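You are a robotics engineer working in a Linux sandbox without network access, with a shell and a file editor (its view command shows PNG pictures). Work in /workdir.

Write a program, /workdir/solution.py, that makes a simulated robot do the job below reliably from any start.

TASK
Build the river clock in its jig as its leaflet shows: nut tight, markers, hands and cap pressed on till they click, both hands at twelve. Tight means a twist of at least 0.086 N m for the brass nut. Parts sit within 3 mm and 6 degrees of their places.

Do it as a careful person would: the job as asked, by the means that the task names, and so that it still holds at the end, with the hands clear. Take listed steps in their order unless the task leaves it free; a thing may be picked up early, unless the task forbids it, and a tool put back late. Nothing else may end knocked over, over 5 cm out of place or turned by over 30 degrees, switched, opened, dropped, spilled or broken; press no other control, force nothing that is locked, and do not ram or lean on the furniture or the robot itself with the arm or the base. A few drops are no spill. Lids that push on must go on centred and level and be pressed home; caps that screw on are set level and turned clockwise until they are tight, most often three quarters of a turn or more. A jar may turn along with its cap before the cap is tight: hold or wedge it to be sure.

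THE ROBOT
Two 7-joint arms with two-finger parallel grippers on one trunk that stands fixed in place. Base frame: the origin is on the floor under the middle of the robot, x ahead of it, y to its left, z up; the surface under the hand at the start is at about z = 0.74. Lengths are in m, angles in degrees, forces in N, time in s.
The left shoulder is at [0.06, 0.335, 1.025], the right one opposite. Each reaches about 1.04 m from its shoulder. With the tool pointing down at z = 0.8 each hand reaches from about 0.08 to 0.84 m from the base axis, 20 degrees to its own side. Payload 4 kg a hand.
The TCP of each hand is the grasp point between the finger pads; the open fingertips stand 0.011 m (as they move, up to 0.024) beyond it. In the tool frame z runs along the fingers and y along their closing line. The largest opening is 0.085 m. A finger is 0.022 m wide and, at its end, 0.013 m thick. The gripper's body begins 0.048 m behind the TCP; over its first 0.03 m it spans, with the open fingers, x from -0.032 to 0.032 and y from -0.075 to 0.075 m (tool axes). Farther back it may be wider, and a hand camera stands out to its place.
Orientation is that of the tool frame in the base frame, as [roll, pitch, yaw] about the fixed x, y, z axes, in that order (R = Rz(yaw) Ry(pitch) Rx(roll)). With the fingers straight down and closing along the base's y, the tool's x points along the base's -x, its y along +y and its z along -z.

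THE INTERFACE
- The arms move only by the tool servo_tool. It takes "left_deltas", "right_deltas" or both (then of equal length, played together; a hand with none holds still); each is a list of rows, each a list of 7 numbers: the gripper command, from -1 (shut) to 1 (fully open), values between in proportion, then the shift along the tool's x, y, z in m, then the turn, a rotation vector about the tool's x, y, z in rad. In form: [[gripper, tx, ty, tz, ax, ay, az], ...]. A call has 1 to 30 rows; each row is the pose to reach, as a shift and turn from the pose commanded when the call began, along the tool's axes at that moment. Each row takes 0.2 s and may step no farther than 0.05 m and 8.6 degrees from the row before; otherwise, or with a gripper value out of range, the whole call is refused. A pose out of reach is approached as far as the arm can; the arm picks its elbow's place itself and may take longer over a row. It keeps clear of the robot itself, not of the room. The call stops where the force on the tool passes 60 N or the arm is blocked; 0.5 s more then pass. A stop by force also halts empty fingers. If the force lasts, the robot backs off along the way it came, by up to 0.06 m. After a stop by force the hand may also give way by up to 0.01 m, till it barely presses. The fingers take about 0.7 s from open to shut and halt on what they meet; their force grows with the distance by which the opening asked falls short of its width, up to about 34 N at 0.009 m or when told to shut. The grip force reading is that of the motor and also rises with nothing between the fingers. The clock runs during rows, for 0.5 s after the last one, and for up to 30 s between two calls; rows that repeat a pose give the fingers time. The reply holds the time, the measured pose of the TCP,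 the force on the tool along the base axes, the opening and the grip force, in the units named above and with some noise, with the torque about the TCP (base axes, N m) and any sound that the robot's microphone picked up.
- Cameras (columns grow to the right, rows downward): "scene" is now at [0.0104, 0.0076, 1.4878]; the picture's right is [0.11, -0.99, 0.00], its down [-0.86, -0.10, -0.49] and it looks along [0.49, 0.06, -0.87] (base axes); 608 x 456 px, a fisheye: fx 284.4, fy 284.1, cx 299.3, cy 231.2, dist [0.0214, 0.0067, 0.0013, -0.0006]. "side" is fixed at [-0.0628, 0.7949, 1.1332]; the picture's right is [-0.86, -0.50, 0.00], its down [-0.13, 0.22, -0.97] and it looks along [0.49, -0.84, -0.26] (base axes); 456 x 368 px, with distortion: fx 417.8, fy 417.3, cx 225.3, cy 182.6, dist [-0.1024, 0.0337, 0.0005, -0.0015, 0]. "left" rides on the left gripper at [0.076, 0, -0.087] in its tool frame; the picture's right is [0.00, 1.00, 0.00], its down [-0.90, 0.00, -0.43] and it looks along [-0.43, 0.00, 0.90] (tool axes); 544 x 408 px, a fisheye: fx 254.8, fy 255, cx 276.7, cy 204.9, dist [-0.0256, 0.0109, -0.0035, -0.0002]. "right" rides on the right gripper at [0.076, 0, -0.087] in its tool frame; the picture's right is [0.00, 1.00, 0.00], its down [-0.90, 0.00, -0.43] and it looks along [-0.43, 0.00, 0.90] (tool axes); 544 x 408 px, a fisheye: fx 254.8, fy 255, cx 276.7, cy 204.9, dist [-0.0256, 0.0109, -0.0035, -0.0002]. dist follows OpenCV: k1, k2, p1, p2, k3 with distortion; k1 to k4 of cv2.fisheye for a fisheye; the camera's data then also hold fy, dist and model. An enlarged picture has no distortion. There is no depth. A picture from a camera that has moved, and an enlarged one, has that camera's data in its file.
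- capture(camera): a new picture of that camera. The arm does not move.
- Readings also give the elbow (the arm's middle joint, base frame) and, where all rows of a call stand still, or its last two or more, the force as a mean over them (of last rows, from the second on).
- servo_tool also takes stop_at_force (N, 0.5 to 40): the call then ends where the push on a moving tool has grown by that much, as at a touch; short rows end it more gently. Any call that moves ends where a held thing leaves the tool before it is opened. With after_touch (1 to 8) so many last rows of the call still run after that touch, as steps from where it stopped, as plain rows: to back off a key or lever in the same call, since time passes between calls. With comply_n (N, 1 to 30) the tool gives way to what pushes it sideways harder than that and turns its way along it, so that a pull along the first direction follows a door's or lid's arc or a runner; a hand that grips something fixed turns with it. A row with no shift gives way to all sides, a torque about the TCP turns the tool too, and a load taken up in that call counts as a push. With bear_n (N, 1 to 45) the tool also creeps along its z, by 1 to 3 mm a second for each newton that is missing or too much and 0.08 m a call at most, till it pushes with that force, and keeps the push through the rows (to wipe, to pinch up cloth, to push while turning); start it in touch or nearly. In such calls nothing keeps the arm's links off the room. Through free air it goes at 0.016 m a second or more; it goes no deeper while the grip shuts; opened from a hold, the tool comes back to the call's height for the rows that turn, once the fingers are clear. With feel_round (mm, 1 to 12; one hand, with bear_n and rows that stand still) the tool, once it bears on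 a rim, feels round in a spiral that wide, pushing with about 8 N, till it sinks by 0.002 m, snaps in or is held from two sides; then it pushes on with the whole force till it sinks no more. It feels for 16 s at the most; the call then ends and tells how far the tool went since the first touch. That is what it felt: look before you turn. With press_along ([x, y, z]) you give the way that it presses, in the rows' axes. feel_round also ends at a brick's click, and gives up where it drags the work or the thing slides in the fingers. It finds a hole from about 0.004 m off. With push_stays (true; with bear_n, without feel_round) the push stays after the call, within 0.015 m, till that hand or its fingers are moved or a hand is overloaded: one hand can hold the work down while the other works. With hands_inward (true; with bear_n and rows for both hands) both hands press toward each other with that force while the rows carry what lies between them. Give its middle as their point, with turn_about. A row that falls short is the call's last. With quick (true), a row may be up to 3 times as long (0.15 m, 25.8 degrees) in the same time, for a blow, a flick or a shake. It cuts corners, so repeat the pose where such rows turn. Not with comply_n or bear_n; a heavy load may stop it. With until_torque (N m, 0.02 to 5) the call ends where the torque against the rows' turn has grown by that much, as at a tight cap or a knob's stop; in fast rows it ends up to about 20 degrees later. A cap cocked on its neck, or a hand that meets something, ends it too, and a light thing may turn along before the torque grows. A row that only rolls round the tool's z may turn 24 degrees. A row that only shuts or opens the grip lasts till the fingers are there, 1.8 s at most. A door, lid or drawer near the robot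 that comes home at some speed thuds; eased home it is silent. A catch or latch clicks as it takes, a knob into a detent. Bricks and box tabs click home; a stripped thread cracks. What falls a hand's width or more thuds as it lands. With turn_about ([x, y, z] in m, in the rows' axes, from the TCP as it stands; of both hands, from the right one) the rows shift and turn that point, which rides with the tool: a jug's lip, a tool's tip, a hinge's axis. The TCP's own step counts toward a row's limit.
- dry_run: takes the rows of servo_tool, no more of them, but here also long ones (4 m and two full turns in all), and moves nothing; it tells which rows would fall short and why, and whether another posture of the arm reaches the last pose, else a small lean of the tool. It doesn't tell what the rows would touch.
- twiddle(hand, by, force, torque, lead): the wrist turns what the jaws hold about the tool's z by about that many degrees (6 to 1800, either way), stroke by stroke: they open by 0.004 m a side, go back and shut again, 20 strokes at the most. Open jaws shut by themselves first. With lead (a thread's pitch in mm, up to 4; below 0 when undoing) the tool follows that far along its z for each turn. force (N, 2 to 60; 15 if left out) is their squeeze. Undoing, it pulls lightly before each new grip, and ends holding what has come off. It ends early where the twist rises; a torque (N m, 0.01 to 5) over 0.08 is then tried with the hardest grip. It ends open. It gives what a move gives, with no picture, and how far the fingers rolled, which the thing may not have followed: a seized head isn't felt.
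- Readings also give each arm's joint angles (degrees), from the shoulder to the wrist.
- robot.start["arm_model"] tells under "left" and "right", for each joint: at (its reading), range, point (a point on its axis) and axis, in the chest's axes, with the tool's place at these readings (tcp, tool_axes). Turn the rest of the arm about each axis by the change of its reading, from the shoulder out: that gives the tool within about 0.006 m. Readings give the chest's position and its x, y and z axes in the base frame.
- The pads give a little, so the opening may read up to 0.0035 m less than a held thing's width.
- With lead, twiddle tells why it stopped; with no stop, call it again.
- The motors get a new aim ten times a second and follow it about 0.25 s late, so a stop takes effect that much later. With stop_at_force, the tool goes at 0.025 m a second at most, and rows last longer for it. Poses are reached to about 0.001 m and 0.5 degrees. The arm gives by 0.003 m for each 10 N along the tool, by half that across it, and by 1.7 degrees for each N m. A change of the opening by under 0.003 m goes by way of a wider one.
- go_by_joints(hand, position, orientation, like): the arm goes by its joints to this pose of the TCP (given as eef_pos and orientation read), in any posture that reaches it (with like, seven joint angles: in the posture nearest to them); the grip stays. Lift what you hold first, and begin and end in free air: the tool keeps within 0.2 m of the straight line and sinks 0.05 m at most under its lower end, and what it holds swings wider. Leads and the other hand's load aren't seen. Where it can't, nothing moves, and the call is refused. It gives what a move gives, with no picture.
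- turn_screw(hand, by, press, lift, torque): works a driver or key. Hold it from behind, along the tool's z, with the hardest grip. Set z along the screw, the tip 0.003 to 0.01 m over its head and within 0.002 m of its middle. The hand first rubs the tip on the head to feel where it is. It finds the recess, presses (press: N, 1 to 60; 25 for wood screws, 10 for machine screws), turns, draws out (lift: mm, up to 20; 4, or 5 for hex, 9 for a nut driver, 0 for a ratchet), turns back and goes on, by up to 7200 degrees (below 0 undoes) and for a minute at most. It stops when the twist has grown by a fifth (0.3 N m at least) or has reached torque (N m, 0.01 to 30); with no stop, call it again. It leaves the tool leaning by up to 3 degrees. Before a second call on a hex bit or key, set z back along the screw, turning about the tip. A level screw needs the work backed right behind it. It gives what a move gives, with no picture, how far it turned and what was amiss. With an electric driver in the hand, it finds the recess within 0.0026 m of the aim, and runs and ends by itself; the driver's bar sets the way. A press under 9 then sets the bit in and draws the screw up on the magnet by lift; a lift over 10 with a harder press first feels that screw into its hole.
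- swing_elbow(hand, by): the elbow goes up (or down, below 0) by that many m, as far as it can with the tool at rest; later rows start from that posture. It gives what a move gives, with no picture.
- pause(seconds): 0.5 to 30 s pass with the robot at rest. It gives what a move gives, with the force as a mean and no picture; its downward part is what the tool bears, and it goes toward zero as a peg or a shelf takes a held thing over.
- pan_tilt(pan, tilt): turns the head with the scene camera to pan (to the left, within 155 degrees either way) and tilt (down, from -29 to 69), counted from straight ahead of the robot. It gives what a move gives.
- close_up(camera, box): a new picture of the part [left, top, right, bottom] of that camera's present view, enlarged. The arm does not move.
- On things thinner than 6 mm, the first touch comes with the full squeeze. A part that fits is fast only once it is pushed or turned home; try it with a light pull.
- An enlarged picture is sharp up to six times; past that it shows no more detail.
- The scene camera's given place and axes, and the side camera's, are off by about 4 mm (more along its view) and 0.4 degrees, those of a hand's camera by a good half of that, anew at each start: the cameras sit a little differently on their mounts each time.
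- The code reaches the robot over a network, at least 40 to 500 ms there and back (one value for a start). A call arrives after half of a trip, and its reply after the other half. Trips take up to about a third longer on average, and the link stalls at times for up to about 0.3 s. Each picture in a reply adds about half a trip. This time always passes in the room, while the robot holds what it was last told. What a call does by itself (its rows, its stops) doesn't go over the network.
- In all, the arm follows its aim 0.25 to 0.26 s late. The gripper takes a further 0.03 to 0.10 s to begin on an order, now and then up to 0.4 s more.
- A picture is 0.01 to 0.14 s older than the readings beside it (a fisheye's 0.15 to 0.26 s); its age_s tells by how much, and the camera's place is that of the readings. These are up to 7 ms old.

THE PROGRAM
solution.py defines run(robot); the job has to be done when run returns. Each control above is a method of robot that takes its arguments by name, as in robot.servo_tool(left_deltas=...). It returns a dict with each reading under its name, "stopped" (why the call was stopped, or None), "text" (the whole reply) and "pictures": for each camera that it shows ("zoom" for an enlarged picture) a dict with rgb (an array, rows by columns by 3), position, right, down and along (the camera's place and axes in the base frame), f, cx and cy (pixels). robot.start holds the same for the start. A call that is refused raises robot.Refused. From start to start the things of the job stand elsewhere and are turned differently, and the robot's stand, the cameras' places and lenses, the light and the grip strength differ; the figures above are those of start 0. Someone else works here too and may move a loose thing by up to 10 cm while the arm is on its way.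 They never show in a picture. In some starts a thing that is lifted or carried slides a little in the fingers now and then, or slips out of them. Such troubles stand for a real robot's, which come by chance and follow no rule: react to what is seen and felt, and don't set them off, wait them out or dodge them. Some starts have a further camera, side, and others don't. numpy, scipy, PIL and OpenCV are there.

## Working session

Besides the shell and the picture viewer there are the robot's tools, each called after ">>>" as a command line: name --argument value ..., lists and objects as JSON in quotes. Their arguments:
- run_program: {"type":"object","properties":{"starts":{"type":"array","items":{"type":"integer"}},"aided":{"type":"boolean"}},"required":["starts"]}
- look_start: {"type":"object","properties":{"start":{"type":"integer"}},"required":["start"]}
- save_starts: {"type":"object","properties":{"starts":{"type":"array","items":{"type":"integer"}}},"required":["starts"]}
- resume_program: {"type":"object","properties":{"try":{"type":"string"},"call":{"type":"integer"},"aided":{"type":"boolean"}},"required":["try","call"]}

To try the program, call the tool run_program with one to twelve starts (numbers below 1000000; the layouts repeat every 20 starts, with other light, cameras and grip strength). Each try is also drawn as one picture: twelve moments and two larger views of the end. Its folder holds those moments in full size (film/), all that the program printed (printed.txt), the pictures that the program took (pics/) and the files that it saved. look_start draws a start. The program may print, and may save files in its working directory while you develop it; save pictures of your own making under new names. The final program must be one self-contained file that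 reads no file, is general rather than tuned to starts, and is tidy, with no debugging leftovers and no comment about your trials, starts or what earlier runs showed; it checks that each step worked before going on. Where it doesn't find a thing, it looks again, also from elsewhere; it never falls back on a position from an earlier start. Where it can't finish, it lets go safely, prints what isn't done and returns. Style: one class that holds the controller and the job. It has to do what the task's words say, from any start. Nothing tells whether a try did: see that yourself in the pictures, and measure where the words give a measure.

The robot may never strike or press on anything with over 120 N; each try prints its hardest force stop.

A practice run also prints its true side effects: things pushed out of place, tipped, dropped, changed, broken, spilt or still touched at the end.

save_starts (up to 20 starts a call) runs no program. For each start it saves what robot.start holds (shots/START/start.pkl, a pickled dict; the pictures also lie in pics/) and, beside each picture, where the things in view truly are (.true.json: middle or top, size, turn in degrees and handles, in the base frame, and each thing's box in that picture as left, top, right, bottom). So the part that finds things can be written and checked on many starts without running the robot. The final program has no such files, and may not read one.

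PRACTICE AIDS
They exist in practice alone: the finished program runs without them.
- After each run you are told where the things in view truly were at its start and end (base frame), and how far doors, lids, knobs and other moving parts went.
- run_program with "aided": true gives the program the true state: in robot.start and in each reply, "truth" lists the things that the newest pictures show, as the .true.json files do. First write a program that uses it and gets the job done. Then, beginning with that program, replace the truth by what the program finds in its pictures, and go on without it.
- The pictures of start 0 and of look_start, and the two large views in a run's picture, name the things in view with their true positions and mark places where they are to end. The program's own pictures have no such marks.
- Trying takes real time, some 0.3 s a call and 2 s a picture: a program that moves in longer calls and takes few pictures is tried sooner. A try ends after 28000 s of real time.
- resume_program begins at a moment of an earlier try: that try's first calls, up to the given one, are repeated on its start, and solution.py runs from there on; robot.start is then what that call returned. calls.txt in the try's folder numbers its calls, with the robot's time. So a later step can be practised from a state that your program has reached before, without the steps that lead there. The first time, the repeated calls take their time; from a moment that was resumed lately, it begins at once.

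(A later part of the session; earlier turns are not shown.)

View /tmp/sc0.png

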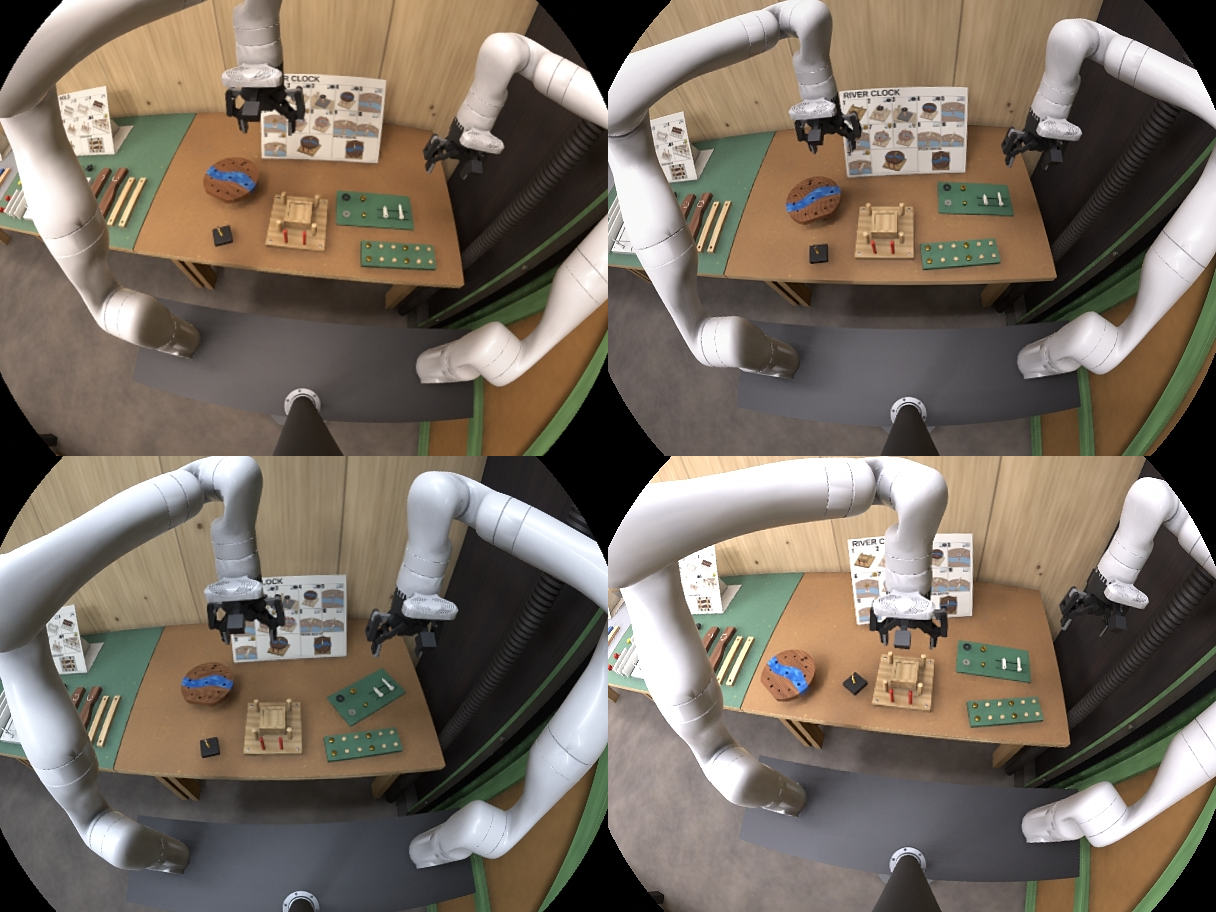

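View /tmp/sc4.png

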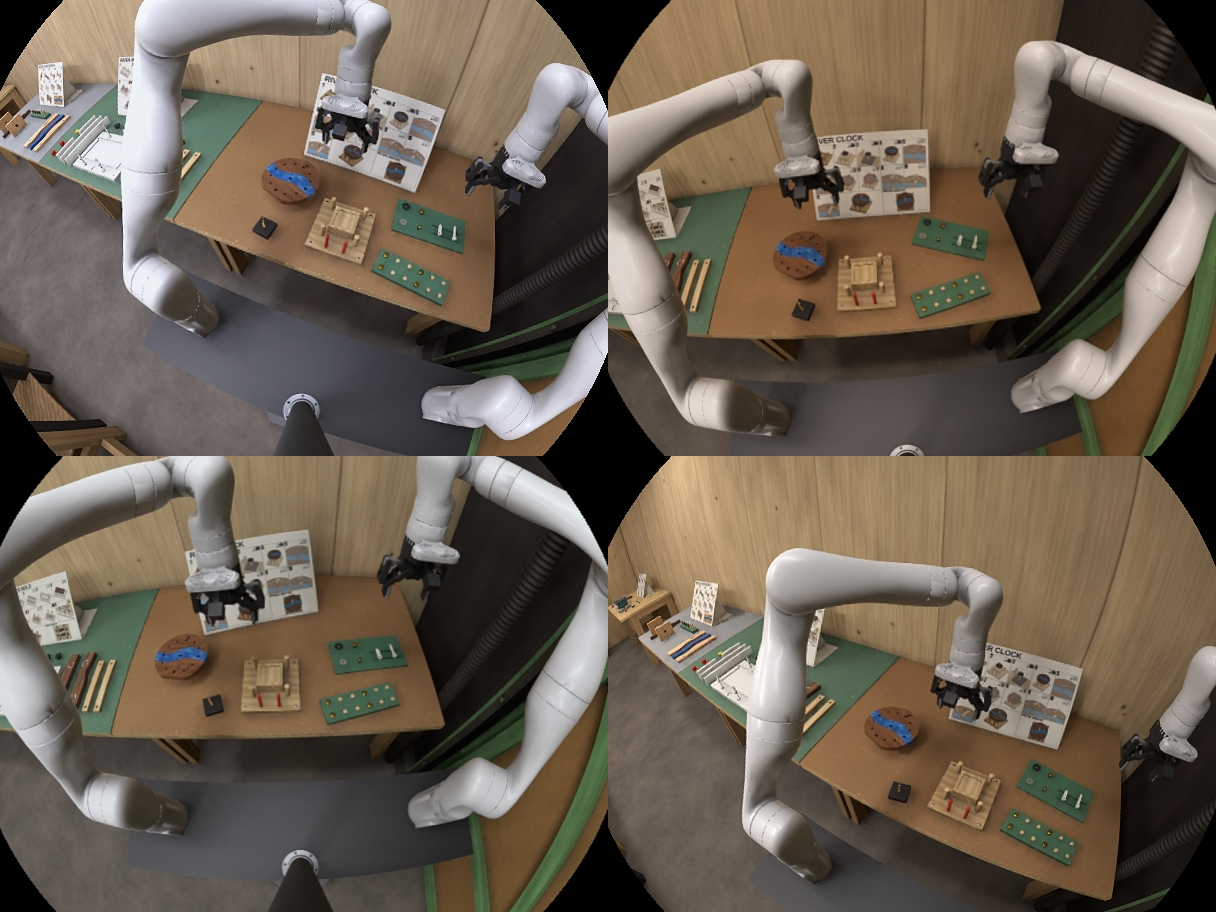

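```bash
cd /workdir; python3 - <<'E'
import pickle
s=pickle.load(open('shots/0/start.pkl','rb'))
print(s.keys())
print(s.get('arm_model'))
E
cat > solution.py <<'E'
import numpy as np
from scipy.spatial.transform import Rotation as Rot

def proj(p, X):
    d = np.asarray(X) - p['position']
    x, y, z = d @ p['right'], d @ p['down'], d @ p['along']
    if p.get('model') == 'fisheye':
        r = np.hypot(x, y); th = np.arctan2(r, z); k = p['dist']
        td = th * (1 + k[0]*th**2 + k[1]*th**4 + k[2]*th**6 + k[3]*th**8)
        return p['cx'] + p['f']*td*x/r, p['cy'] + p['fy']*td*y/r
    return p['cx'] + p['f']*x/z, p['cy'] + p['f']*y/z

def run(robot):
    st = dict(robot.start)
    print(st.keys()); print(st.get('arm_model')); print(st.get('truth'))
    def move(h, pos, R, g=1):
        p0 = np.array(st[h+'_eef_pos']); R0 = Rot.from_euler('xyz', st[h+'_orientation'], degrees=True)
        d = R0.inv().apply(np.array(pos)-p0); rv = (R0.inv()*R).as_rotvec()
        n = int(max(np.linalg.norm(d)/0.04, np.linalg.norm(rv)/0.13))+1
        rows = [[g, *(d*(i+1)/n), *(rv*(i+1)/n)] for i in range(n)]
        r = robot.servo_tool(**{h+'_deltas': [list(map(float, x)) for x in rows]})
        st.update(r); print(r['text'], list(r['pictures']))
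        return r
    D = Rot.from_euler('xyz', [180, 0, 180], degrees=True)
    move('left', [0.40, 0.40, 1.10], D)
    r = robot.close_up(camera='scene', box=[255, 65, 395, 170]); print(r['text']); print({k: {a: (b if a!='rgb' else b.shape) for a, b in v.items()} for k, v in r['pictures'].items()})
    for b in [[258, 68, 328, 120], [320, 68, 390, 120], [258, 115, 328, 167], [320, 115, 390, 167]]:
        robot.close_up(camera='scene', box=b)
    for b in [[250, 180, 350, 255], [330, 175, 430, 250], [345, 215, 445, 290], [180, 145, 280, 220], [175, 200, 275, 275]]:
        robot.close_up(camera='scene', box=b)
    move('left', [0.55, 0.06, 1.02], D*Rot.from_euler('y', -15, degrees=True))
    robot.capture(camera='left')
    robot.close_up(camera='left', box=[140, 100, 410, 303])
E
```

```text
dict_keys(['stopped', 'text', 't', 'left_eef_pos', 'left_orientation', 'left_ft_force', 'left_moment', 'left_opening', 'left_grasp_force', 'left_joint angles', 'left_elbow', 'right_eef_pos', 'right_orientation', 'right_ft_force', 'right_moment', 'right_opening', 'right_grasp_force', 'right_joint angles', 'right_elbow', 'chest position', 'chest axes', 'head pan, tilt', 'pictures'])
None
```

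>>> run_program --starts '[0]' --aided true

```text
start 0: the program ran to its end; ended at 8 s after 14 calls; force stops 0; side effects: none; picture: runs/002_start0/film.png
truly, at the start (base frame, m): clock movement middle [0.383, 0.292, 0.772], turned -68.0 degrees; river dial middle [0.568, 0.297, 0.799], turned -113.0 degrees; rubber washer middle [0.561, -0.071, 0.757], turned -88.0 degrees; steel washer middle [0.497, -0.073, 0.757], turned -88.0 degrees; brass hour marker middle [0.352, -0.143, 0.755], turned -88.0 degrees; maple hour marker middle [0.353, -0.181, 0.755], turned -88.0 degrees; maple hour marker middle [0.354, -0.219, 0.755], turned -88.0 degrees; brass hour marker middle [0.356, -0.257, 0.755], turned -88.0 degrees; maple hour marker middle [0.357, -0.295, 0.755], turned -88.0 degrees; maple hour marker middle [0.358, -0.333, 0.755], turned -88.0 degrees; brass hour marker middle [0.394, -0.141, 0.755], turned -88.0 degrees; maple hour marker middle [0.395, -0.179, 0.755], turned -88.0 degrees; maple hour marker middle [0.396, -0.217, 0.755], turned -88.0 degrees; brass hour marker middle [0.397, -0.255, 0.755], turned -88.0 degrees; maple hour marker middle [0.399, -0.293, 0.755], turned -88.0 degrees; maple hour marker middle [0.4, -0.331, 0.755], turned -88.0 degrees
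truly, at the end (base frame, m): clock movement middle [0.383, 0.292, 0.772], turned -68.0 degrees; river dial middle [0.568, 0.297, 0.799], turned -113.0 degrees; rubber washer middle [0.561, -0.071, 0.757], turned -88.0 degrees; steel washer middle [0.497, -0.073, 0.757], turned -88.0 degrees; brass hour marker middle [0.352, -0.143, 0.755], turned -88.0 degrees; maple hour marker middle [0.353, -0.181, 0.755], turned -88.0 degrees; maple hour marker middle [0.354, -0.219, 0.755], turned -88.0 degrees; brass hour marker middle [0.356, -0.257, 0.755], turned -88.0 degrees; maple hour marker middle [0.357, -0.295, 0.755], turned -88.0 degrees; maple hour marker middle [0.358, -0.333, 0.755], turned -88.0 degrees; brass hour marker middle [0.394, -0.141, 0.755], turned -88.0 degrees; maple hour marker middle [0.395, -0.179, 0.755], turned -88.0 degrees; maple hour marker middle [0.396, -0.217, 0.755], turned -88.0 degrees; brass hour marker middle [0.397, -0.255, 0.755], turned -88.0 degrees; maple hour marker middle [0.399, -0.293, 0.755], turned -88.0 degrees; maple hour marker middle [0.4, -0.331, 0.755], turned -88.0 degrees
': [0.746, 0.763]}, {'name': 'maple hour marker', 'centre': [0.396, -0.217, 0.755], 'size': [0.012, 0.012, 0.017], 'yaw': -88.0, 'tilt': 0, 'foot_top_z': [0.746, 0.763]}, {'name': 'brass hour marker', 'centre': [0.397, -0.255, 0.755], 'size': [0.016, 0.016, 0.017], 'yaw': -88.0, 'tilt': 0, 'foot_top_z': [0.746, 0.763]}, {'name': 'maple hour marker', 'centre': [0.399, -0.293, 0.755], 'size': [0.012, 0.012, 0.017], 'yaw': -88.0, 'tilt': 0, 'foot_top_z': [0.746, 0.763]}, {'name': 'maple hour marker', 'centre': [0.4, -0.331, 0.755], 'size': [0.012, 0.012, 0.017], 'yaw': -88.0, 'tilt': 0, 'foot_top_z': [0.746, 0.763]}]
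t: 2.6
left_eef_pos: [0.397, 0.3972, 1.1012]
left_orientation: [-179.8, 0.1, -179.9]
left_ft_force: [0.4, 0.2, -0.2]
left_moment: [-0.01, 0.0, 0.0]
left_opening: 0.0854
left_grasp_force: 0.0
left_joint angles: [-70.2, 14.7, -73.8, 90.5, 14.0, 85.4, 175.8]
left_elbow: [0.0845, 0.4284, 1.4334]
right_eef_pos: [0.4655, -0.281, 1.0297]
right_orientation: [180.0, 0.0, -180.0]
right_ft_force: [0.3, 0.6, 0.3]
right_moment: [-0.02, -0.03, 0.01]
right_opening: 0.0851
right_grasp_force: 0.1
right_joint angles: [-39.5, 32.7, -75.4, 90.6, 31.9, 81.6, 141.6]
right_elbow: [0.226, -0.4793, 1.3825]
left joints allow a turn about the tool's z of: [50.0, -360.0]
chest position: [-0.0, 0.0, 1.0262]
chest axes: [[1.0, 0.0, 0.0], [0.0, 1.0, 0.0], [0.0, 0.0, 1.0]]
head pan, tilt: [6.5, 60.4] []
3.76 times; it has an f, cx and cy of its own
{'zoom': {'position': array([0.0104, 0.0076, 1.4878]), 'right': array([ 0.1135, -0.9935,  0.    ]), 'down': array([-0.8639, -0.0987, -0.4938]), 'along': array([ 0.4906,  0.0561, -0.8696]), 'f': 1068.2, 'cx': 187.9, 'cy': 785.6, 'age_s': 0.242, 'rgb': (608, 608, 3)}}
t: 7.7
left_eef_pos: [0.552, 0.0626, 1.0183]
left_orientation: [-179.9, 14.8, -179.9]
left_ft_force: [0.4, 0.4, 0.3]
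left_moment: [0.0, -0.03, 0.01]
left_opening: 0.0854
left_grasp_force: 0.0
left_joint angles: [2.9, 36.7, -54.6, 77.7, 42.7, 72.6, 120.0]
left_elbow: [0.3044, 0.3258, 1.3648]
right_eef_pos: [0.4655, -0.281, 1.0297]
right_orientation: [180.0, 0.0, -180.0]
right_ft_force: [0.0, -0.1, 0.1]
right_moment: [-0.03, 0.01, 0.01]
right_opening: 0.0851
right_grasp_force: 0.1
right_joint angles: [-39.5, 32.7, -75.4, 90.6, 31.9, 81.6, 141.6]
right_elbow: [0.226, -0.4793, 1.3825]
left joints allow a turn about the tool's z of: [60.0, -360.0]
chest position: [-0.0, 0.0, 1.0262]
chest axes: [[1.0, 0.0, 0.0], [0.0, 1.0, 0.0], [0.0, 0.0, 1.0]]
head pan, tilt: [6.5, 60.4] []
```

```bash
cd /workdir; ls -R runs/002_start0; head -c 5000 runs/002_start0/printed.txt; cat runs/002_start0/calls.txt
```

```text
runs/002_start0:
calls.txt
film
film.png
pics
printed.txt
solution.py

runs/002_start0/film:
00_0s.png
01_0s.png
02_0s.png
03_8s.png
04_8s.png
05_8s.png
06_8s.png
07_8s.png
08_8s.png
09_8s.png
10_8s.png
11_8s.png

runs/002_start0/pics:
000_left.json
000_left.png
000_right.json
000_right.png
000_scene.json
000_scene.png
000_side.json
000_side.png
002_zoom.json
002_zoom.png
003_zoom.json
003_zoom.png
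004_zoom.json
004_zoom.png
005_zoom.json
005_zoom.png
006_zoom.json
006_zoom.png
007_zoom.json
007_zoom.png
008_zoom.json
008_zoom.png
009_zoom.json
009_zoom.png
010_zoom.json
010_zoom.png
011_zoom.json
011_zoom.png
014_left.json
014_left.png
015_zoom.json
015_zoom.png
dict_keys(['stopped', 'text', 't', 'left_eef_pos', 'left_orientation', 'left_ft_force', 'left_moment', 'left_opening', 'left_grasp_force', 'left_joint angles', 'left_elbow', 'right_eef_pos', 'right_orientation', 'right_ft_force', 'right_moment', 'right_opening', 'right_grasp_force', 'right_joint angles', 'right_elbow', 'chest position', 'chest axes', 'head pan, tilt', 'truth', 'pictures', 'arm_model'])
{'left': {'at': [4.48, 19.67, -35.28, 72.88, 11.2, 90.84, 141.99], 'range': [[-175.0, 175.0], [-126.0, 126.0], [-175.0, 175.0], [2.0, 145.0], [-175.0, 175.0], [-117.0, 117.0], [-175.0, 175.0]], 'point': [[0.06, 0.33, -0.1284], [0.0604, 0.3354, 0.0], [0.1315, 0.3362, 0.1981], [0.1982, 0.3257, 0.3975], [0.3586, 0.1925, 0.4018], [0.442, 0.1272, 0.4033], [0.4419, 0.1271, 0.2359]], 'axis': [[0.0, 0.0, -1.0], [0.0782, 0.9969, 0.0], [0.3355, -0.0263, 0.9417], [0.606, 0.7714, -0.1944], [0.7881, -0.6154, 0.0147], [0.6155, 0.7881, -0.0001], [0.0, -0.0001, -1.0]], 'slides': [False, False, False, False, False, False, False], 'tcp': [0.4419, 0.127, 0.0938], 'tool_axes': [[-1.0, -0.0003, 0.0], [-0.0003, 1.0, -0.0001], [0.0, -0.0001, -1.0]]}, 'right': {'at': [-39.54, 32.67, -75.4, 90.62, 31.87, 81.62, 141.57], 'range': [[-175.0, 175.0], [-126.0, 126.0], [-175.0, 175.0], [2.0, 145.0], [-175.0, 175.0], [-117.0, 117.0], [-175.0, 175.0]], 'point': [[0.06, -0.33, -0.1284], [0.0566, -0.3341, 0.0], [0.1401, -0.4114, 0.1771], [0.2247, -0.4791, 0.3575], [0.3833, -0.3464, 0.3306], [0.4653, -0.2811, 0.3153], [0.4652, -0.2809, 0.1478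]], 'axis': [[0.0, 0.0, 1.0], [0.6366, 0.7712, 0.0], [-0.4162, 0.3436, -0.8418], [-0.4678, 0.713, 0.5223], [-0.7751, -0.6149, 0.1451], [-0.6215, 0.7834, -0.0001], [-0.0006, -0.0003, 1.0]], 'slides': [False, False, False, False, False, False, False], 'tcp': [0.4653, -0.2809, 0.0058], 'tool_axes': [[-1.0, 0.0, -0.0006], [0.0, 1.0, 0.0003], [0.0006, 0.0003, -1.0]]}}
[{'name': 'clock movement', 'centre': [0.383, 0.292, 0.772], 'size': [0.056, 0.056, 0.064], 'yaw': -68.0, 'tilt': 0, 'foot_top_z': [0.74, 0.804]}, {'name': 'river dial', 'centre': [0.568, 0.297, 0.799], 'size': [0.18, 0.169, 0.018], 'yaw': -113.0, 'tilt': 0, 'foot_top_z': [0.79, 0.808]}, {'name': 'rubber washer', 'centre': [0.561, -0.071, 0.757], 'size': [0.028, 0.028, 0.003], 'yaw': -88.0, 'tilt': 0, 'foot_top_z': [0.756, 0.759]}, {'name': 'steel washer', 'centre': [0.497, -0.073, 0.757], 'size': [0.023, 0.023, 0.002], 'yaw': -88.0, 'tilt': 0, 'foot_top_z': [0.756, 0.758]}, {'name': 'brass hour marker', 'centre': [0.352, -0.143, 0.755], 'size': [0.016, 0.016, 0.017], 'yaw': -88.0, 'tilt': 0, 'foot_top_z': [0.746, 0.763]}, {'name': 'maple hour marker', 'centre': [0.353, -0.181, 0.755], 'size': [0.012, 0.012, 0.017], 'yaw': -88.0, 'tilt': 0, 'foot_top_z': [0.746, 0.763]}, {'name': 'maple hour marker', 'centre': [0.354, -0.219, 0.755], 'size': [0.012, 0.012, 0.017], 'yaw': -88.0, 'tilt': 0, 'foot_top_z': [0.746, 0.763]}, {'name': 'brass hour marker', 'centre': [0.356, -0.257, 0.755], 'size': [0.016, 0.016, 0.017], 'yaw': -88.0, 'tilt': 0, 'foot_top_z': [0.746, 0.763]}, {'name': 'maple hour marker', 'centre': [0.357, -0.295, 0.755], 'size': [0.012, 0.012, 0.017], 'yaw': -88.0, 'tilt': 0, 'foot_top_z': [0.746, 0.763]}, {'name': 'maple hour marker', 'centre': [0.358, -0.333, 0.755], 'size': [0.012, 0.012, 0.017], 'yaw':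 -88.0, 'tilt': 0, 'foot_top_z': [0.746, 0.763]}, {'name': 'brass hour marker', 'centre': [0.394, -0.141, 0.755], 'size': [0.016, 0.016, 0.017], 'yaw': -88.0, 'tilt': 0, 'foot_top_z': [0.746, 0.763]}, {'name': 'maple hour marker', 'centre': [0.395, -0.179, 0.755], 'size': [0.012, 0.012, 0.017], 'yaw': -88.0, 'tilt': 0, 'foot_top_z': [0.746, 0.763]}, {'name': 'maple hour marker', 'centre': [0.396, -0.217, 0.755], 'size': [0.012, 0.012, 0.017], 'yaw': -88.0, 'tilt': 0, 'foot_top_z': [0.746, 0.763]}, {'name': 'brass hour marker', 'centre': [0.397, -0.255, 0.755], 'size': [0.016, 0.016, 0.017], 'yaw': -88.0, 'tilt': 0, 'foot_top_z': [0.746, 0.763]}, {'name': 'maple hour marker', 'centre': [0.399, -0.293, 0.755], 'size': [0.012, 0.012, 0.017], 'yaw': -88.0, 'tilt': 0, 'foot_top_z': [0.746, 0.763]}, {'name': 'maple hour marker', 'centre': [0.4, -0.331, 0.755], 'size': [0.012, 0.012, 0.017], 'yaw': -88.0, 'tilt': 0, 'foot_top_z': [0.746, 0.763]}]
t: 2.6
left_eef_pos: [0.397, 0.3972, 1.1012]
left_orientation: [-179.8, 0.1, -179.9]
left_ft_force: [0.4, 0.2, -0.2]
left_moment: [-0.01, 0.0, 0.0]
left_opening: 0.0854
left_grasp_force: 0.0
left_joint angles: [-70.2, 14.7, -73.8, 90.5, 14.0, 85.4, 175.8]
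left_elbow: [0.0845, 0.4284, 1.4334]
right_eef_pos: [0.4655, -0.281, 1.0297]
right_orientation: [180.0, 0.0, -180.0]
right_ft_force: [0.3, 0.6, 0.3]
right_moment: [-0.02, -0.03, 0.01]
right_opening: 0.0851
right_grasp_force: 0.1
right_joint angles: [-39.5, 32.7, -75.4, 90.6, 31.9, 81.6, 141.6]
right_elbow: [0.226, -0.4793, 1.3825]
left joints allow a turn about the tool's z of: [50.0, -360.0]
chest position: [-0.0, 0.0, 1.0262]
chest axes: [[1.0, 0.0, 1 2.6 s servo_tool
2 2.7 s close_up
3 2.9 s close_up
4 3.1 s close_up
5 3.2 s close_up
6 3.4 s close_up
7 3.6 s close_up
8 3.8 s close_up
9 3.9 s close_up
10 4.1 s close_up
11 4.2 s close_up
12 7.7 s servo_tool
13 7.8 s capture
14 8.0 s close_up
```

View /workdir/runs/002_start0/pics/002_zoom.png

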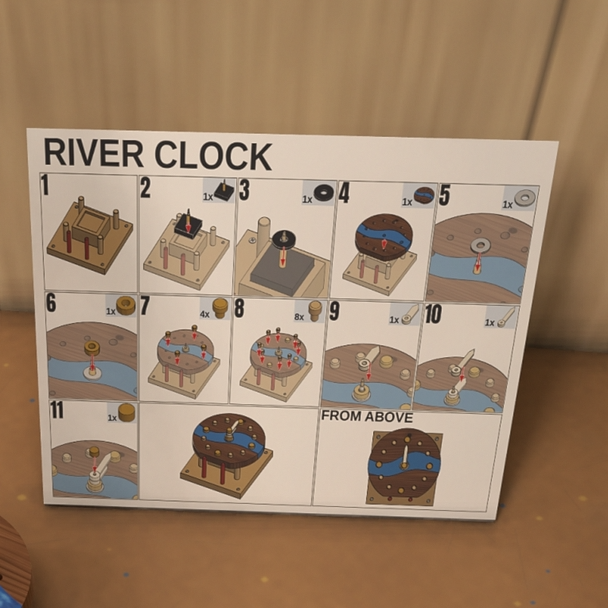

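View /workdir/runs/002_start0/pics/014_left.png

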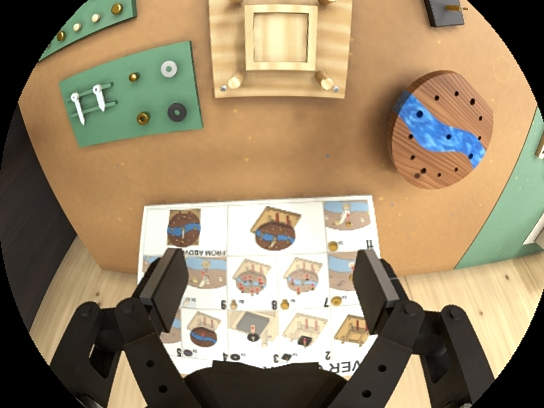

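View /workdir/runs/002_start0/pics/007_zoom.png

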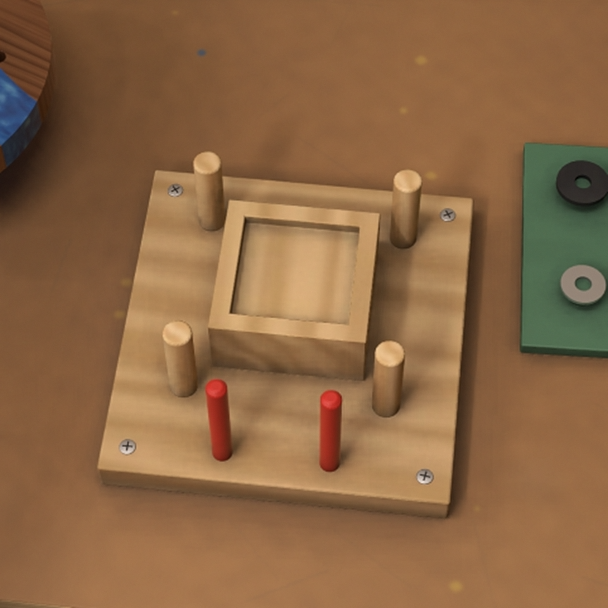

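View /workdir/runs/002_start0/pics/008_zoom.png

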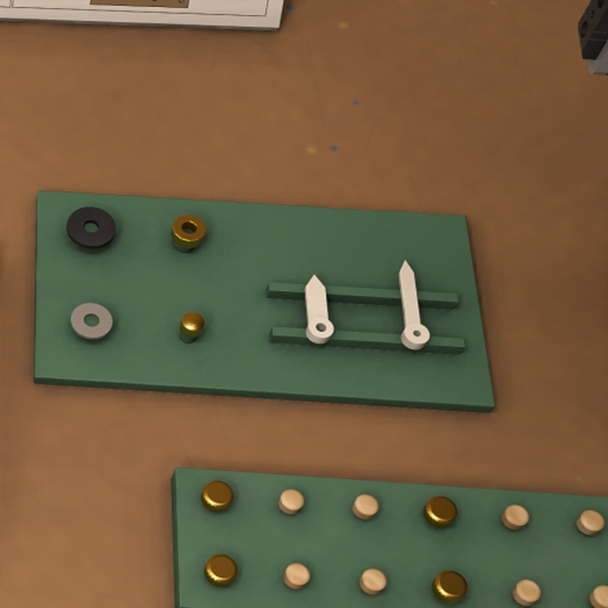

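```bash
cd /workdir/runs/002_start0/pics; python3 -c "
from PIL import Image
import numpy as np
a=[np.array(Image.open(f'00{i}_zoom.png').convert('RGB')) for i in (3,4,5,6)]
print([x.shape for x in a])
Image.fromarray(np.vstack([np.hstack(a[:2]),np.hstack(a[2:])])).save('/tmp/l.png')
a=[np.array(Image.open(f'{i:03d}_zoom.png').convert('RGB')) for i in (9,10,11)]
Image.fromarray(np.hstack(a)).save('/tmp/m.png')
"; cat 00[3-9]_zoom.json 015_zoom.json
```

```text
[(608, 608, 3), (608, 608, 3), (608, 608, 3), (608, 608, 3)]
{"position": [0.0104, 0.0076, 1.4878], "right": [0.1135, -0.9935, 0.0], "down": [-0.8639, -0.0987, -0.4938], "along": [0.4907, 0.0561, -0.8696], "f": 2202.0, "cx": 358.9, "cy": 1467.2, "age_s": 0.245}{"position": [0.0104, 0.0076, 1.4878], "right": [0.1135, -0.9935, 0.0], "down": [-0.8639, -0.0987, -0.4938], "along": [0.4907, 0.0561, -0.8695], "f": 2077.7, "cx": -158.9, "cy": 1422.3, "age_s": 0.237}{"position": [0.0104, 0.0076, 1.4878], "right": [0.1135, -0.9935, 0.0], "down": [-0.8639, -0.0987, -0.4939], "along": [0.4907, 0.056, -0.8695], "f": 2268.1, "cx": 357.5, "cy": 1057.2, "age_s": 0.24}{"position": [0.0104, 0.0076, 1.4878], "right": [0.1135, -0.9935, 0.0], "down": [-0.8639, -0.0987, -0.4938], "along": [0.4907, 0.056, -0.8695], "f": 2216.4, "cx": -164.5, "cy": 1053.9, "age_s": 0.243}{"position": [0.0104, 0.0076, 1.4878], "right": [0.1135, -0.9935, 0.0], "down": [-0.8639, -0.0987, -0.4938], "along": [0.4907, 0.056, -0.8695], "f": 1694.7, "cx": 299.6, "cy": 387.9, "age_s": 0.212}{"position": [0.0104, 0.0076, 1.4878], "right": [0.1135, -0.9935, 0.0], "down": [-0.8639, -0.0987, -0.4938], "along": [0.4907, 0.056, -0.8695], "f": 1558.8, "cx": -169.4, "cy": 415.9, "age_s": 0.215}{"position": [0.0104, 0.0076, 1.4878], "right": [0.1135, -0.9935, 0.0], "down":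 [-0.8639, -0.0987, -0.4938], "along": [0.4907, 0.056, -0.8695], "f": 1503.7, "cx": -244.1, "cy": 178.5, "age_s": 0.217}{"position": [0.4568, 0.0637, 1.0802], "right": [-0.0026, 1.0, 0.0002], "down": [0.7602, 0.0019, 0.6497], "along": [0.6497, 0.0018, -0.7602], "f": 428.1, "cx": 276.2, "cy": 279.6, "age_s": 0.165}
```

View /tmp/l.png

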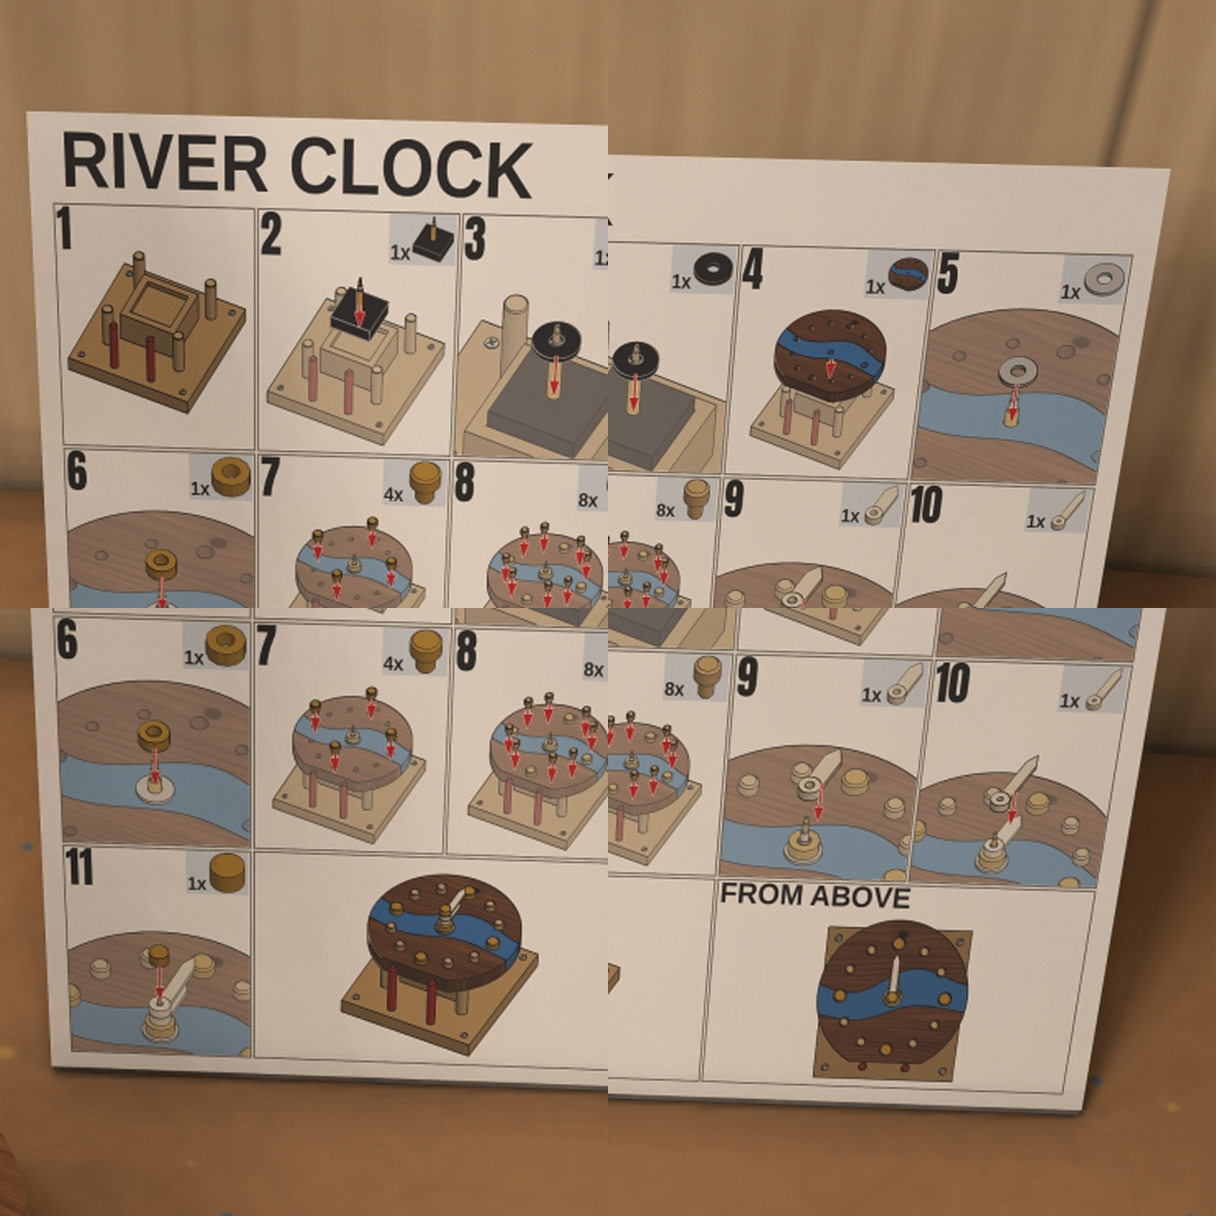

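View /tmp/m.png

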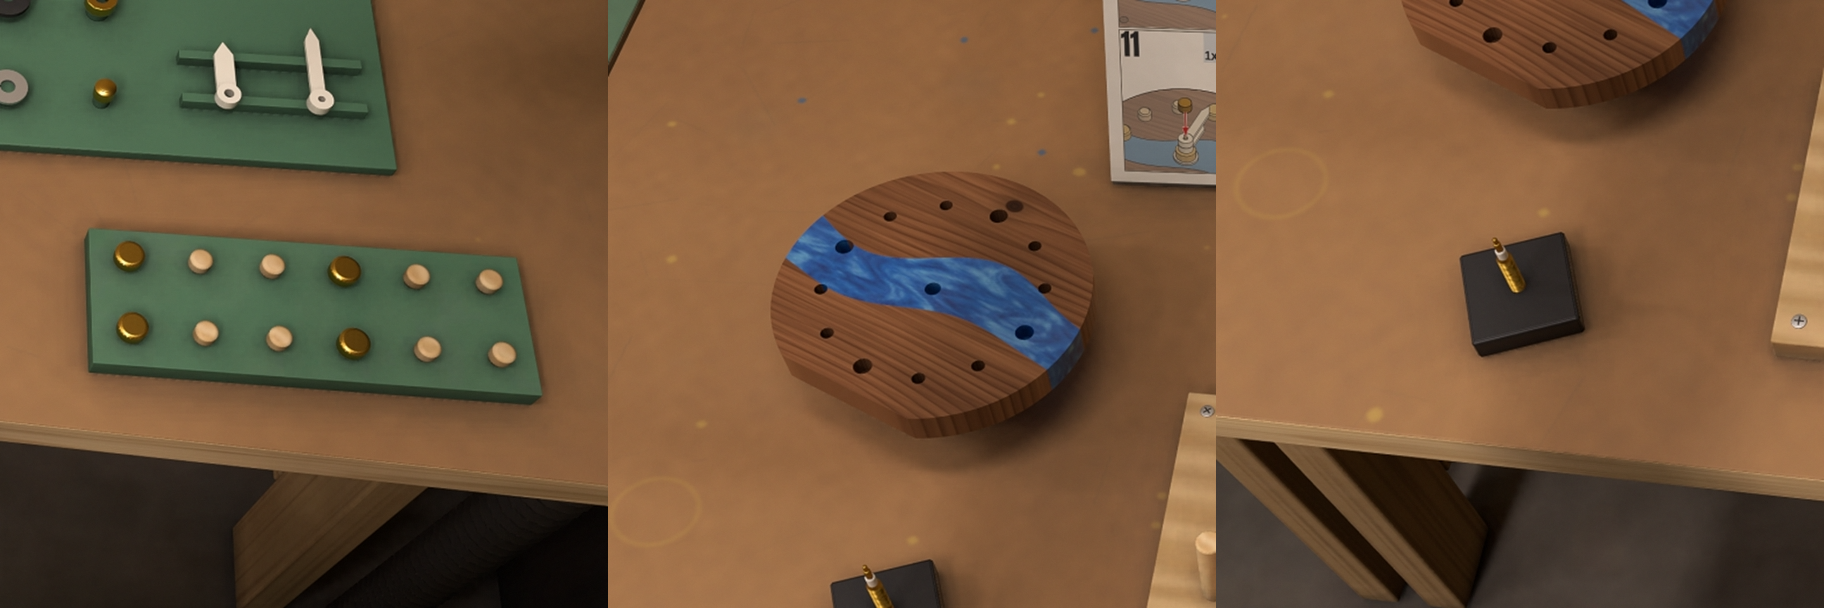

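```bash
mkdir -p /workdir/dev; cd /workdir; cat > dev/base.py <<'E'
import numpy as np, pickle
from scipy.spatial.transform import Rotation as Rot

DOWN = Rot.from_euler('xyz', [180, 0, 180], degrees=True)
def rz(a): return Rot.from_euler('z', a, degrees=True)
def ry(a): return Rot.from_euler('y', a, degrees=True)
def rx(a): return Rot.from_euler('x', a, degrees=True)

def proj(p, X):
    d = np.asarray(X, float) - p['position']
    x, y, z = d @ p['right'], d @ p['down'], d @ p['along']
    if p.get('model') == 'fisheye':
        r = np.hypot(x, y) + 1e-12; th = np.arctan2(r, z); k = p['dist']
        td = th * (1 + k[0]*th**2 + k[1]*th**4 + k[2]*th**6 + k[3]*th**8)
        return np.stack([p['cx'] + p['f']*td*x/r, p['cy'] + p['fy']*td*y/r], -1)
    return np.stack([p['cx'] + p['f']*x/z, p['cy'] + p['f']*y/z], -1)

class X:
    def __init__(s, robot):
        s.r = robot; s.st = dict(robot.start); s.cmd = {}; s.g = {}
        s.cams = dict(robot.start.get('pictures', {}))
        for h in ('left', 'right'):
            s.sync(h); s.g[h] = 1.0 if s.st[h+'_opening'] > 0.08 else -1.0
        s.log = []
    def pose(s, h):
        return np.array(s.st[h+'_eef_pos']), Rot.from_euler('xyz', s.st[h+'_orientation'], degrees=True)
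    def sync(s, h): s.cmd[h] = s.pose(h)
    def brief(s, h, r, tag=''):
        extra = [l for l in r['text'].split('\n') if not l.startswith(('t:', 'left_', 'right_', 'chest', 'head', 'left joints', 'right joints'))]
        print(tag, 't', r.get('t'), s.st[h+'_eef_pos'], s.st[h+'_orientation'], 'F', s.st[h+'_ft_force'], 'M', s.st[h+'_moment'], 'op', s.st[h+'_opening'], s.st[h+'_grasp_force'], 'q', s.st[h+'_joint angles'], r['stopped'], extra)
    def call(s, h, name, tag='', **kw):
        r = getattr(s.r, name)(**kw); s.st.update({k: v for k, v in r.items() if k != 'pictures'}); s.brief(h, r, tag or name); return r
    def move(s, h, pos=None, R=None, g=None, step=0.035, astep=0.12, hold=0, tag='', **kw):
        p0, R0 = s.cmd[h]
        pos = p0 if pos is None else np.array(pos, float); R = R0 if R is None else R
        if g is not None: s.g[h] = g
        d = R0.inv().apply(pos-p0); rv = (R0.inv()*R).as_rotvec()
        n = int(max(np.linalg.norm(d)/step, np.linalg.norm(rv)/astep))+1
        if n + hold > 30:
            s.move(h, (p0+pos)/2, R0*Rot.from_rotvec(rv/2), None, step, astep, 0, tag, **kw)
            return s.move(h, pos, R, None, step, astep, hold, tag, **kw)
        rows = [[s.g[h], *(d*(i+1)/n), *(rv*(i+1)/n)] for i in range(n)]
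        rows += [rows[-1]]*hold
        r = s.call(h, 'servo_tool', tag or 'move', **{h+'_deltas': [list(map(float, x)) for x in rows]}, **kw)
        s.cmd[h] = (pos, R)
        if r['stopped'] or 'bear_n' in kw or 'comply_n' in kw: s.sync(h)
        return r
    def cam_now(s, h):
        p, R = s.pose(h); c = dict(s.cams[h])
        c['position'] = p + R.apply([0.076, 0, -0.087])
        c['right'], c['down'], c['along'] = R.apply([[0, 1, 0], [-0.9026, 0, -0.4305], [-0.4305, 0, 0.9026]])
        return c
    def zoom(s, h, P, half, tag=''):
        c = s.cam_now(h) if h in ('left', 'right') else s.cams[h]
        u, v = proj(c, P); w = max(half/np.linalg.norm(np.array(P)-c['position'])*c['f'], 30)
        H, W = c['rgb'].shape[:2]
        box = [int(max(0, u-w)), int(max(0, v-w)), int(min(W, u+w)), int(min(H, v+w))]
        r = s.r.close_up(camera=h, box=box); p = r['pictures']['zoom']
        print('zoom', tag, box, r['text'], p['rgb'].shape, list(r.keys()) if not s.log else '')
        s.log.append((tag, p, {k: v for k, v in s.st.items() if k not in ('truth', 'text', 'pictures')}))
        return p
    def cap(s, h, tag=''):
        r = s.r.capture(camera=h); p = r['pictures'][h]
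        s.log.append((tag, p, {k: v for k, v in s.st.items() if k not in ('truth', 'text', 'pictures')}))
        return p
    def look(s, h, P, dist, yaw, tilt, tag='', **kw):
        """camera at dist from P, optical axis through P; tilt = angle of the view from the vertical"""
        R = rz(yaw)*DOWN*ry(-(tilt-25.5))
        al = R.apply([-0.4305, 0, 0.9026])
        s.move(h, np.array(P) - al*dist - R.apply([0.076, 0, -0.087]), R, hold=3, tag=tag, **kw)
    def save(s): pickle.dump(s.log, open('log.pkl', 'wb'))
E
cat > dev/e1.py <<'E'
def run(robot):
    x = X(robot)
    x.move('left', [0.45, 0.35, 1.10], DOWN)
    J = [0.445, 0.065, 0.78]
    T = [0.53, -0.15, 0.756]
    for yaw, tilt in [(0, 0), (0, 35), (60, 20), (120, 20), (175, 20)]:
        x.look('right', J, 0.28, yaw, tilt)
        x.cap('right', f'jig{yaw}_{tilt}')
        x.zoom('right', J, 0.11, f'jigz{yaw}_{tilt}')
    x.move('right', [0.45, -0.1, 1.0], rz(90)*DOWN)
    for yaw, tilt in [(90, 10), (90, 45), (0, 45), (0, 10)]:
        x.look('right', T, 0.24, yaw, tilt)
        x.cap('right', f'tray{yaw}_{tilt}')
        x.zoom('right', [0.53, -0.10, 0.756], 0.055, f'partsz{yaw}_{tilt}')
        x.zoom('right', [0.52, -0.22, 0.756], 0.055, f'handsz{yaw}_{tilt}')
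    M = [0.383, 0.292, 0.775]
    x.move('right', [0.45, -0.25, 1.0], DOWN)
    for yaw, tilt in [(0, 10), (-30, 30), (-90, 60)]:
        x.look('left', M, 0.24, yaw, tilt)
        x.cap('left', f'mov{yaw}_{tilt}')
        x.zoom('left', M, 0.045, f'movz{yaw}_{tilt}')
    x.save()
E
cat dev/base.py dev/e1.py > solution.py
```

```text
(no output)
```

>>> run_program --starts '[0]'

```text
start 0: the program ran to its end; ended at 42 s after 43 calls; force stops 0; side effects: none; picture: runs/003_start0/film.png
truly, at the start (base frame, m): clock movement middle [0.383, 0.292, 0.772], turned -68.0 degrees; river dial middle [0.568, 0.297, 0.799], turned -113.0 degrees; rubber washer middle [0.561, -0.071, 0.757], turned -88.0 degrees; steel washer middle [0.497, -0.073, 0.757], turned -88.0 degrees; brass hour marker middle [0.352, -0.143, 0.755], turned -88.0 degrees; maple hour marker middle [0.353, -0.181, 0.755], turned -88.0 degrees; maple hour marker middle [0.354, -0.219, 0.755], turned -88.0 degrees; brass hour marker middle [0.356, -0.257, 0.755], turned -88.0 degrees; maple hour marker middle [0.357, -0.295, 0.755], turned -88.0 degrees; maple hour marker middle [0.358, -0.333, 0.755], turned -88.0 degrees; brass hour marker middle [0.394, -0.141, 0.755], turned -88.0 degrees; maple hour marker middle [0.395, -0.179, 0.755], turned -88.0 degrees; maple hour marker middle [0.396, -0.217, 0.755], turned -88.0 degrees; brass hour marker middle [0.397, -0.255, 0.755], turned -88.0 degrees; maple hour marker middle [0.399, -0.293, 0.755], turned -88.0 degrees; maple hour marker middle [0.4, -0.331, 0.755], turned -88.0 degrees
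truly, at the end (base frame, m): clock movement middle [0.383, 0.292, 0.772], turned -68.0 degrees; river dial middle [0.568, 0.297, 0.799], turned -113.0 degrees; rubber washer middle [0.561, -0.071, 0.757], turned -88.0 degrees; steel washer middle [0.497, -0.073, 0.757], turned -88.0 degrees; brass hour marker middle [0.352, -0.143, 0.755], turned -88.0 degrees; brass hour marker middle [0.356, -0.257, 0.755], turned -88.0 degrees; brass hour marker middle [0.394, -0.141, 0.755], turned -88.0 degrees; brass nut middle [0.563, -0.126, 0.759], turned -88.0 degrees; hour hand middle [0.519, -0.198, 0.759], turned -88.0 degrees; minute hand middle [0.528, -0.249, 0.759], turned -88.0 degrees; center cap middle [0.499, -0.128, 0.76], turned -88.0 degrees; round riser middle [0.563, 0.3, 0.765], turned -113.0 degrees; clamp bar middle [0.48, 0.672, 0.748], turned -90.0 degrees; clamp bar middle [0.48, 0.728, 0.748], turned -90.0 degrees
1, 0.0, -0.01] op 0.0851 0.0 q [4.2, 58.9, -85.9, 107.7, 45.9, 73.8, 78.6] None []
zoom partsz90_10 [183, 365, 250, 408] 5.40 times; it has an f, cx and cy of its own (544, 544, 3) 
zoom handsz90_10 [112, 348, 175, 408] 3.22 times; it has an f, cx and cy of its own (544, 544, 3) 
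move t 23.8 [0.1645, -0.0274, 0.8684] [179.7, 19.8, -177.9] F [0.3, 0.1, -0.1] M [0.01, 0.0, 0.02] op 0.0851 0.0 q [41.2, 37.7, -69.9, 128.1, 62.9, 65.4, 31.0] None []
zoom partsz90_45 [200, 283, 260, 343] 6.82 times; it has an f, cx and cy of its own (544, 544, 3) 
zoom handsz90_45 [140, 275, 200, 335] 6.04 times; it has an f, cx and cy of its own (544, 544, 3) 
move t 28.3 [0.2283, 0.0443, 0.8671] [179.7, 19.5, 91.9] F [-0.2, -0.2, -0.4] M [0.0, -0.01, -0.01] op 0.0851 0.1 q [44.0, 47.7, -47.6, 89.7, 35.8, 79.5, -9.1] None []
zoom partsz0_45 [438, 212, 503, 277] 3.66 times; it has an f, cx and cy of its own (544, 544, 3) 
zoom handsz0_45 [401, 254, 461, 314] 4.83 times; it has an f, cx and cy of its own (544, 544, 3) 
move t 31.2 [0.232, -0.0314, 0.8872] [179.7, -15.7, 92.3] F [-0.5, -0.8, 0.1] M [-0.03, -0.01, -0.01] op 0.0851 0.1 q [-0.6, 26.2, -66.7, 129.8, 34.5, 29.2, 2.5] None []
zoom partsz0_10 [452, 232, 522, 302] 2.64 times; it has an f, cx and cy of its own (544, 544, 3) 
zoom handsz0_10 [426, 306, 490, 370] 2.79 times; it has an f, cx and cy of its own (544, 544, 3) 
move t 33.3 [0.1287, 0.0512, 0.9978] [179.7, -0.3, 92.1] F [-0.4, -0.5, -0.5] M [0.0, -0.04, -0.03] op 0.0851 0.1 q [34.7, 25.6, -64.6, 98.9, 24.8, 71.0, -13.3] None []
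move t 35.8 [0.3887, 0.2922, 0.907] [179.8, -15.4, -179.8] F [1.0, -0.1, 0.6] M [0.0, -0.03, 0.01] op 0.0854 0.2 q [-16.8, 28.0, -31.1, 105.1, 11.8, 66.3, 160.4] None []
zoom movz0_10 [228, 159, 323, 255] 5.52 times; it has an f, cx and cy of its own (544, 544, 3) 
move t 38.5 [0.35, 0.3105, 0.9014] [179.9, 4.6, 150.1] F [0.4, 1.0, -0.1] M [0.02, 0.01, -0.02] op 0.0854 0.0 q [-56.2, 21.7, -71.9, 128.3, 28.6, 43.6, 175.5] None []
zoom movz-30_30 [229, 157, 324, 253] 5.53 times; it has an f, cx and cy of its own (544, 544, 3) 
move t 41.4 [0.3704, 0.363, 0.8797] [-176.0, 24.5, 112.3] F [0.5, 0.7, 0.3] M [-0.01, 0.0, -0.03] op 0.0854 0.1 q [-54.5, 106.3, -142.0, 124.3, 68.6, 116.8, 175.8] None ['left hand out of reach, approached as far as the arm can: row 7 (row 7: joint 6, 7 at its end (1 is at the shoulder); short by 0.004 m and 3.0 degrees)']
zoom movz-90_60 [220, 151, 318, 249] 5.38 times; it has an f, cx and cy of its own (544, 544, 3)
```

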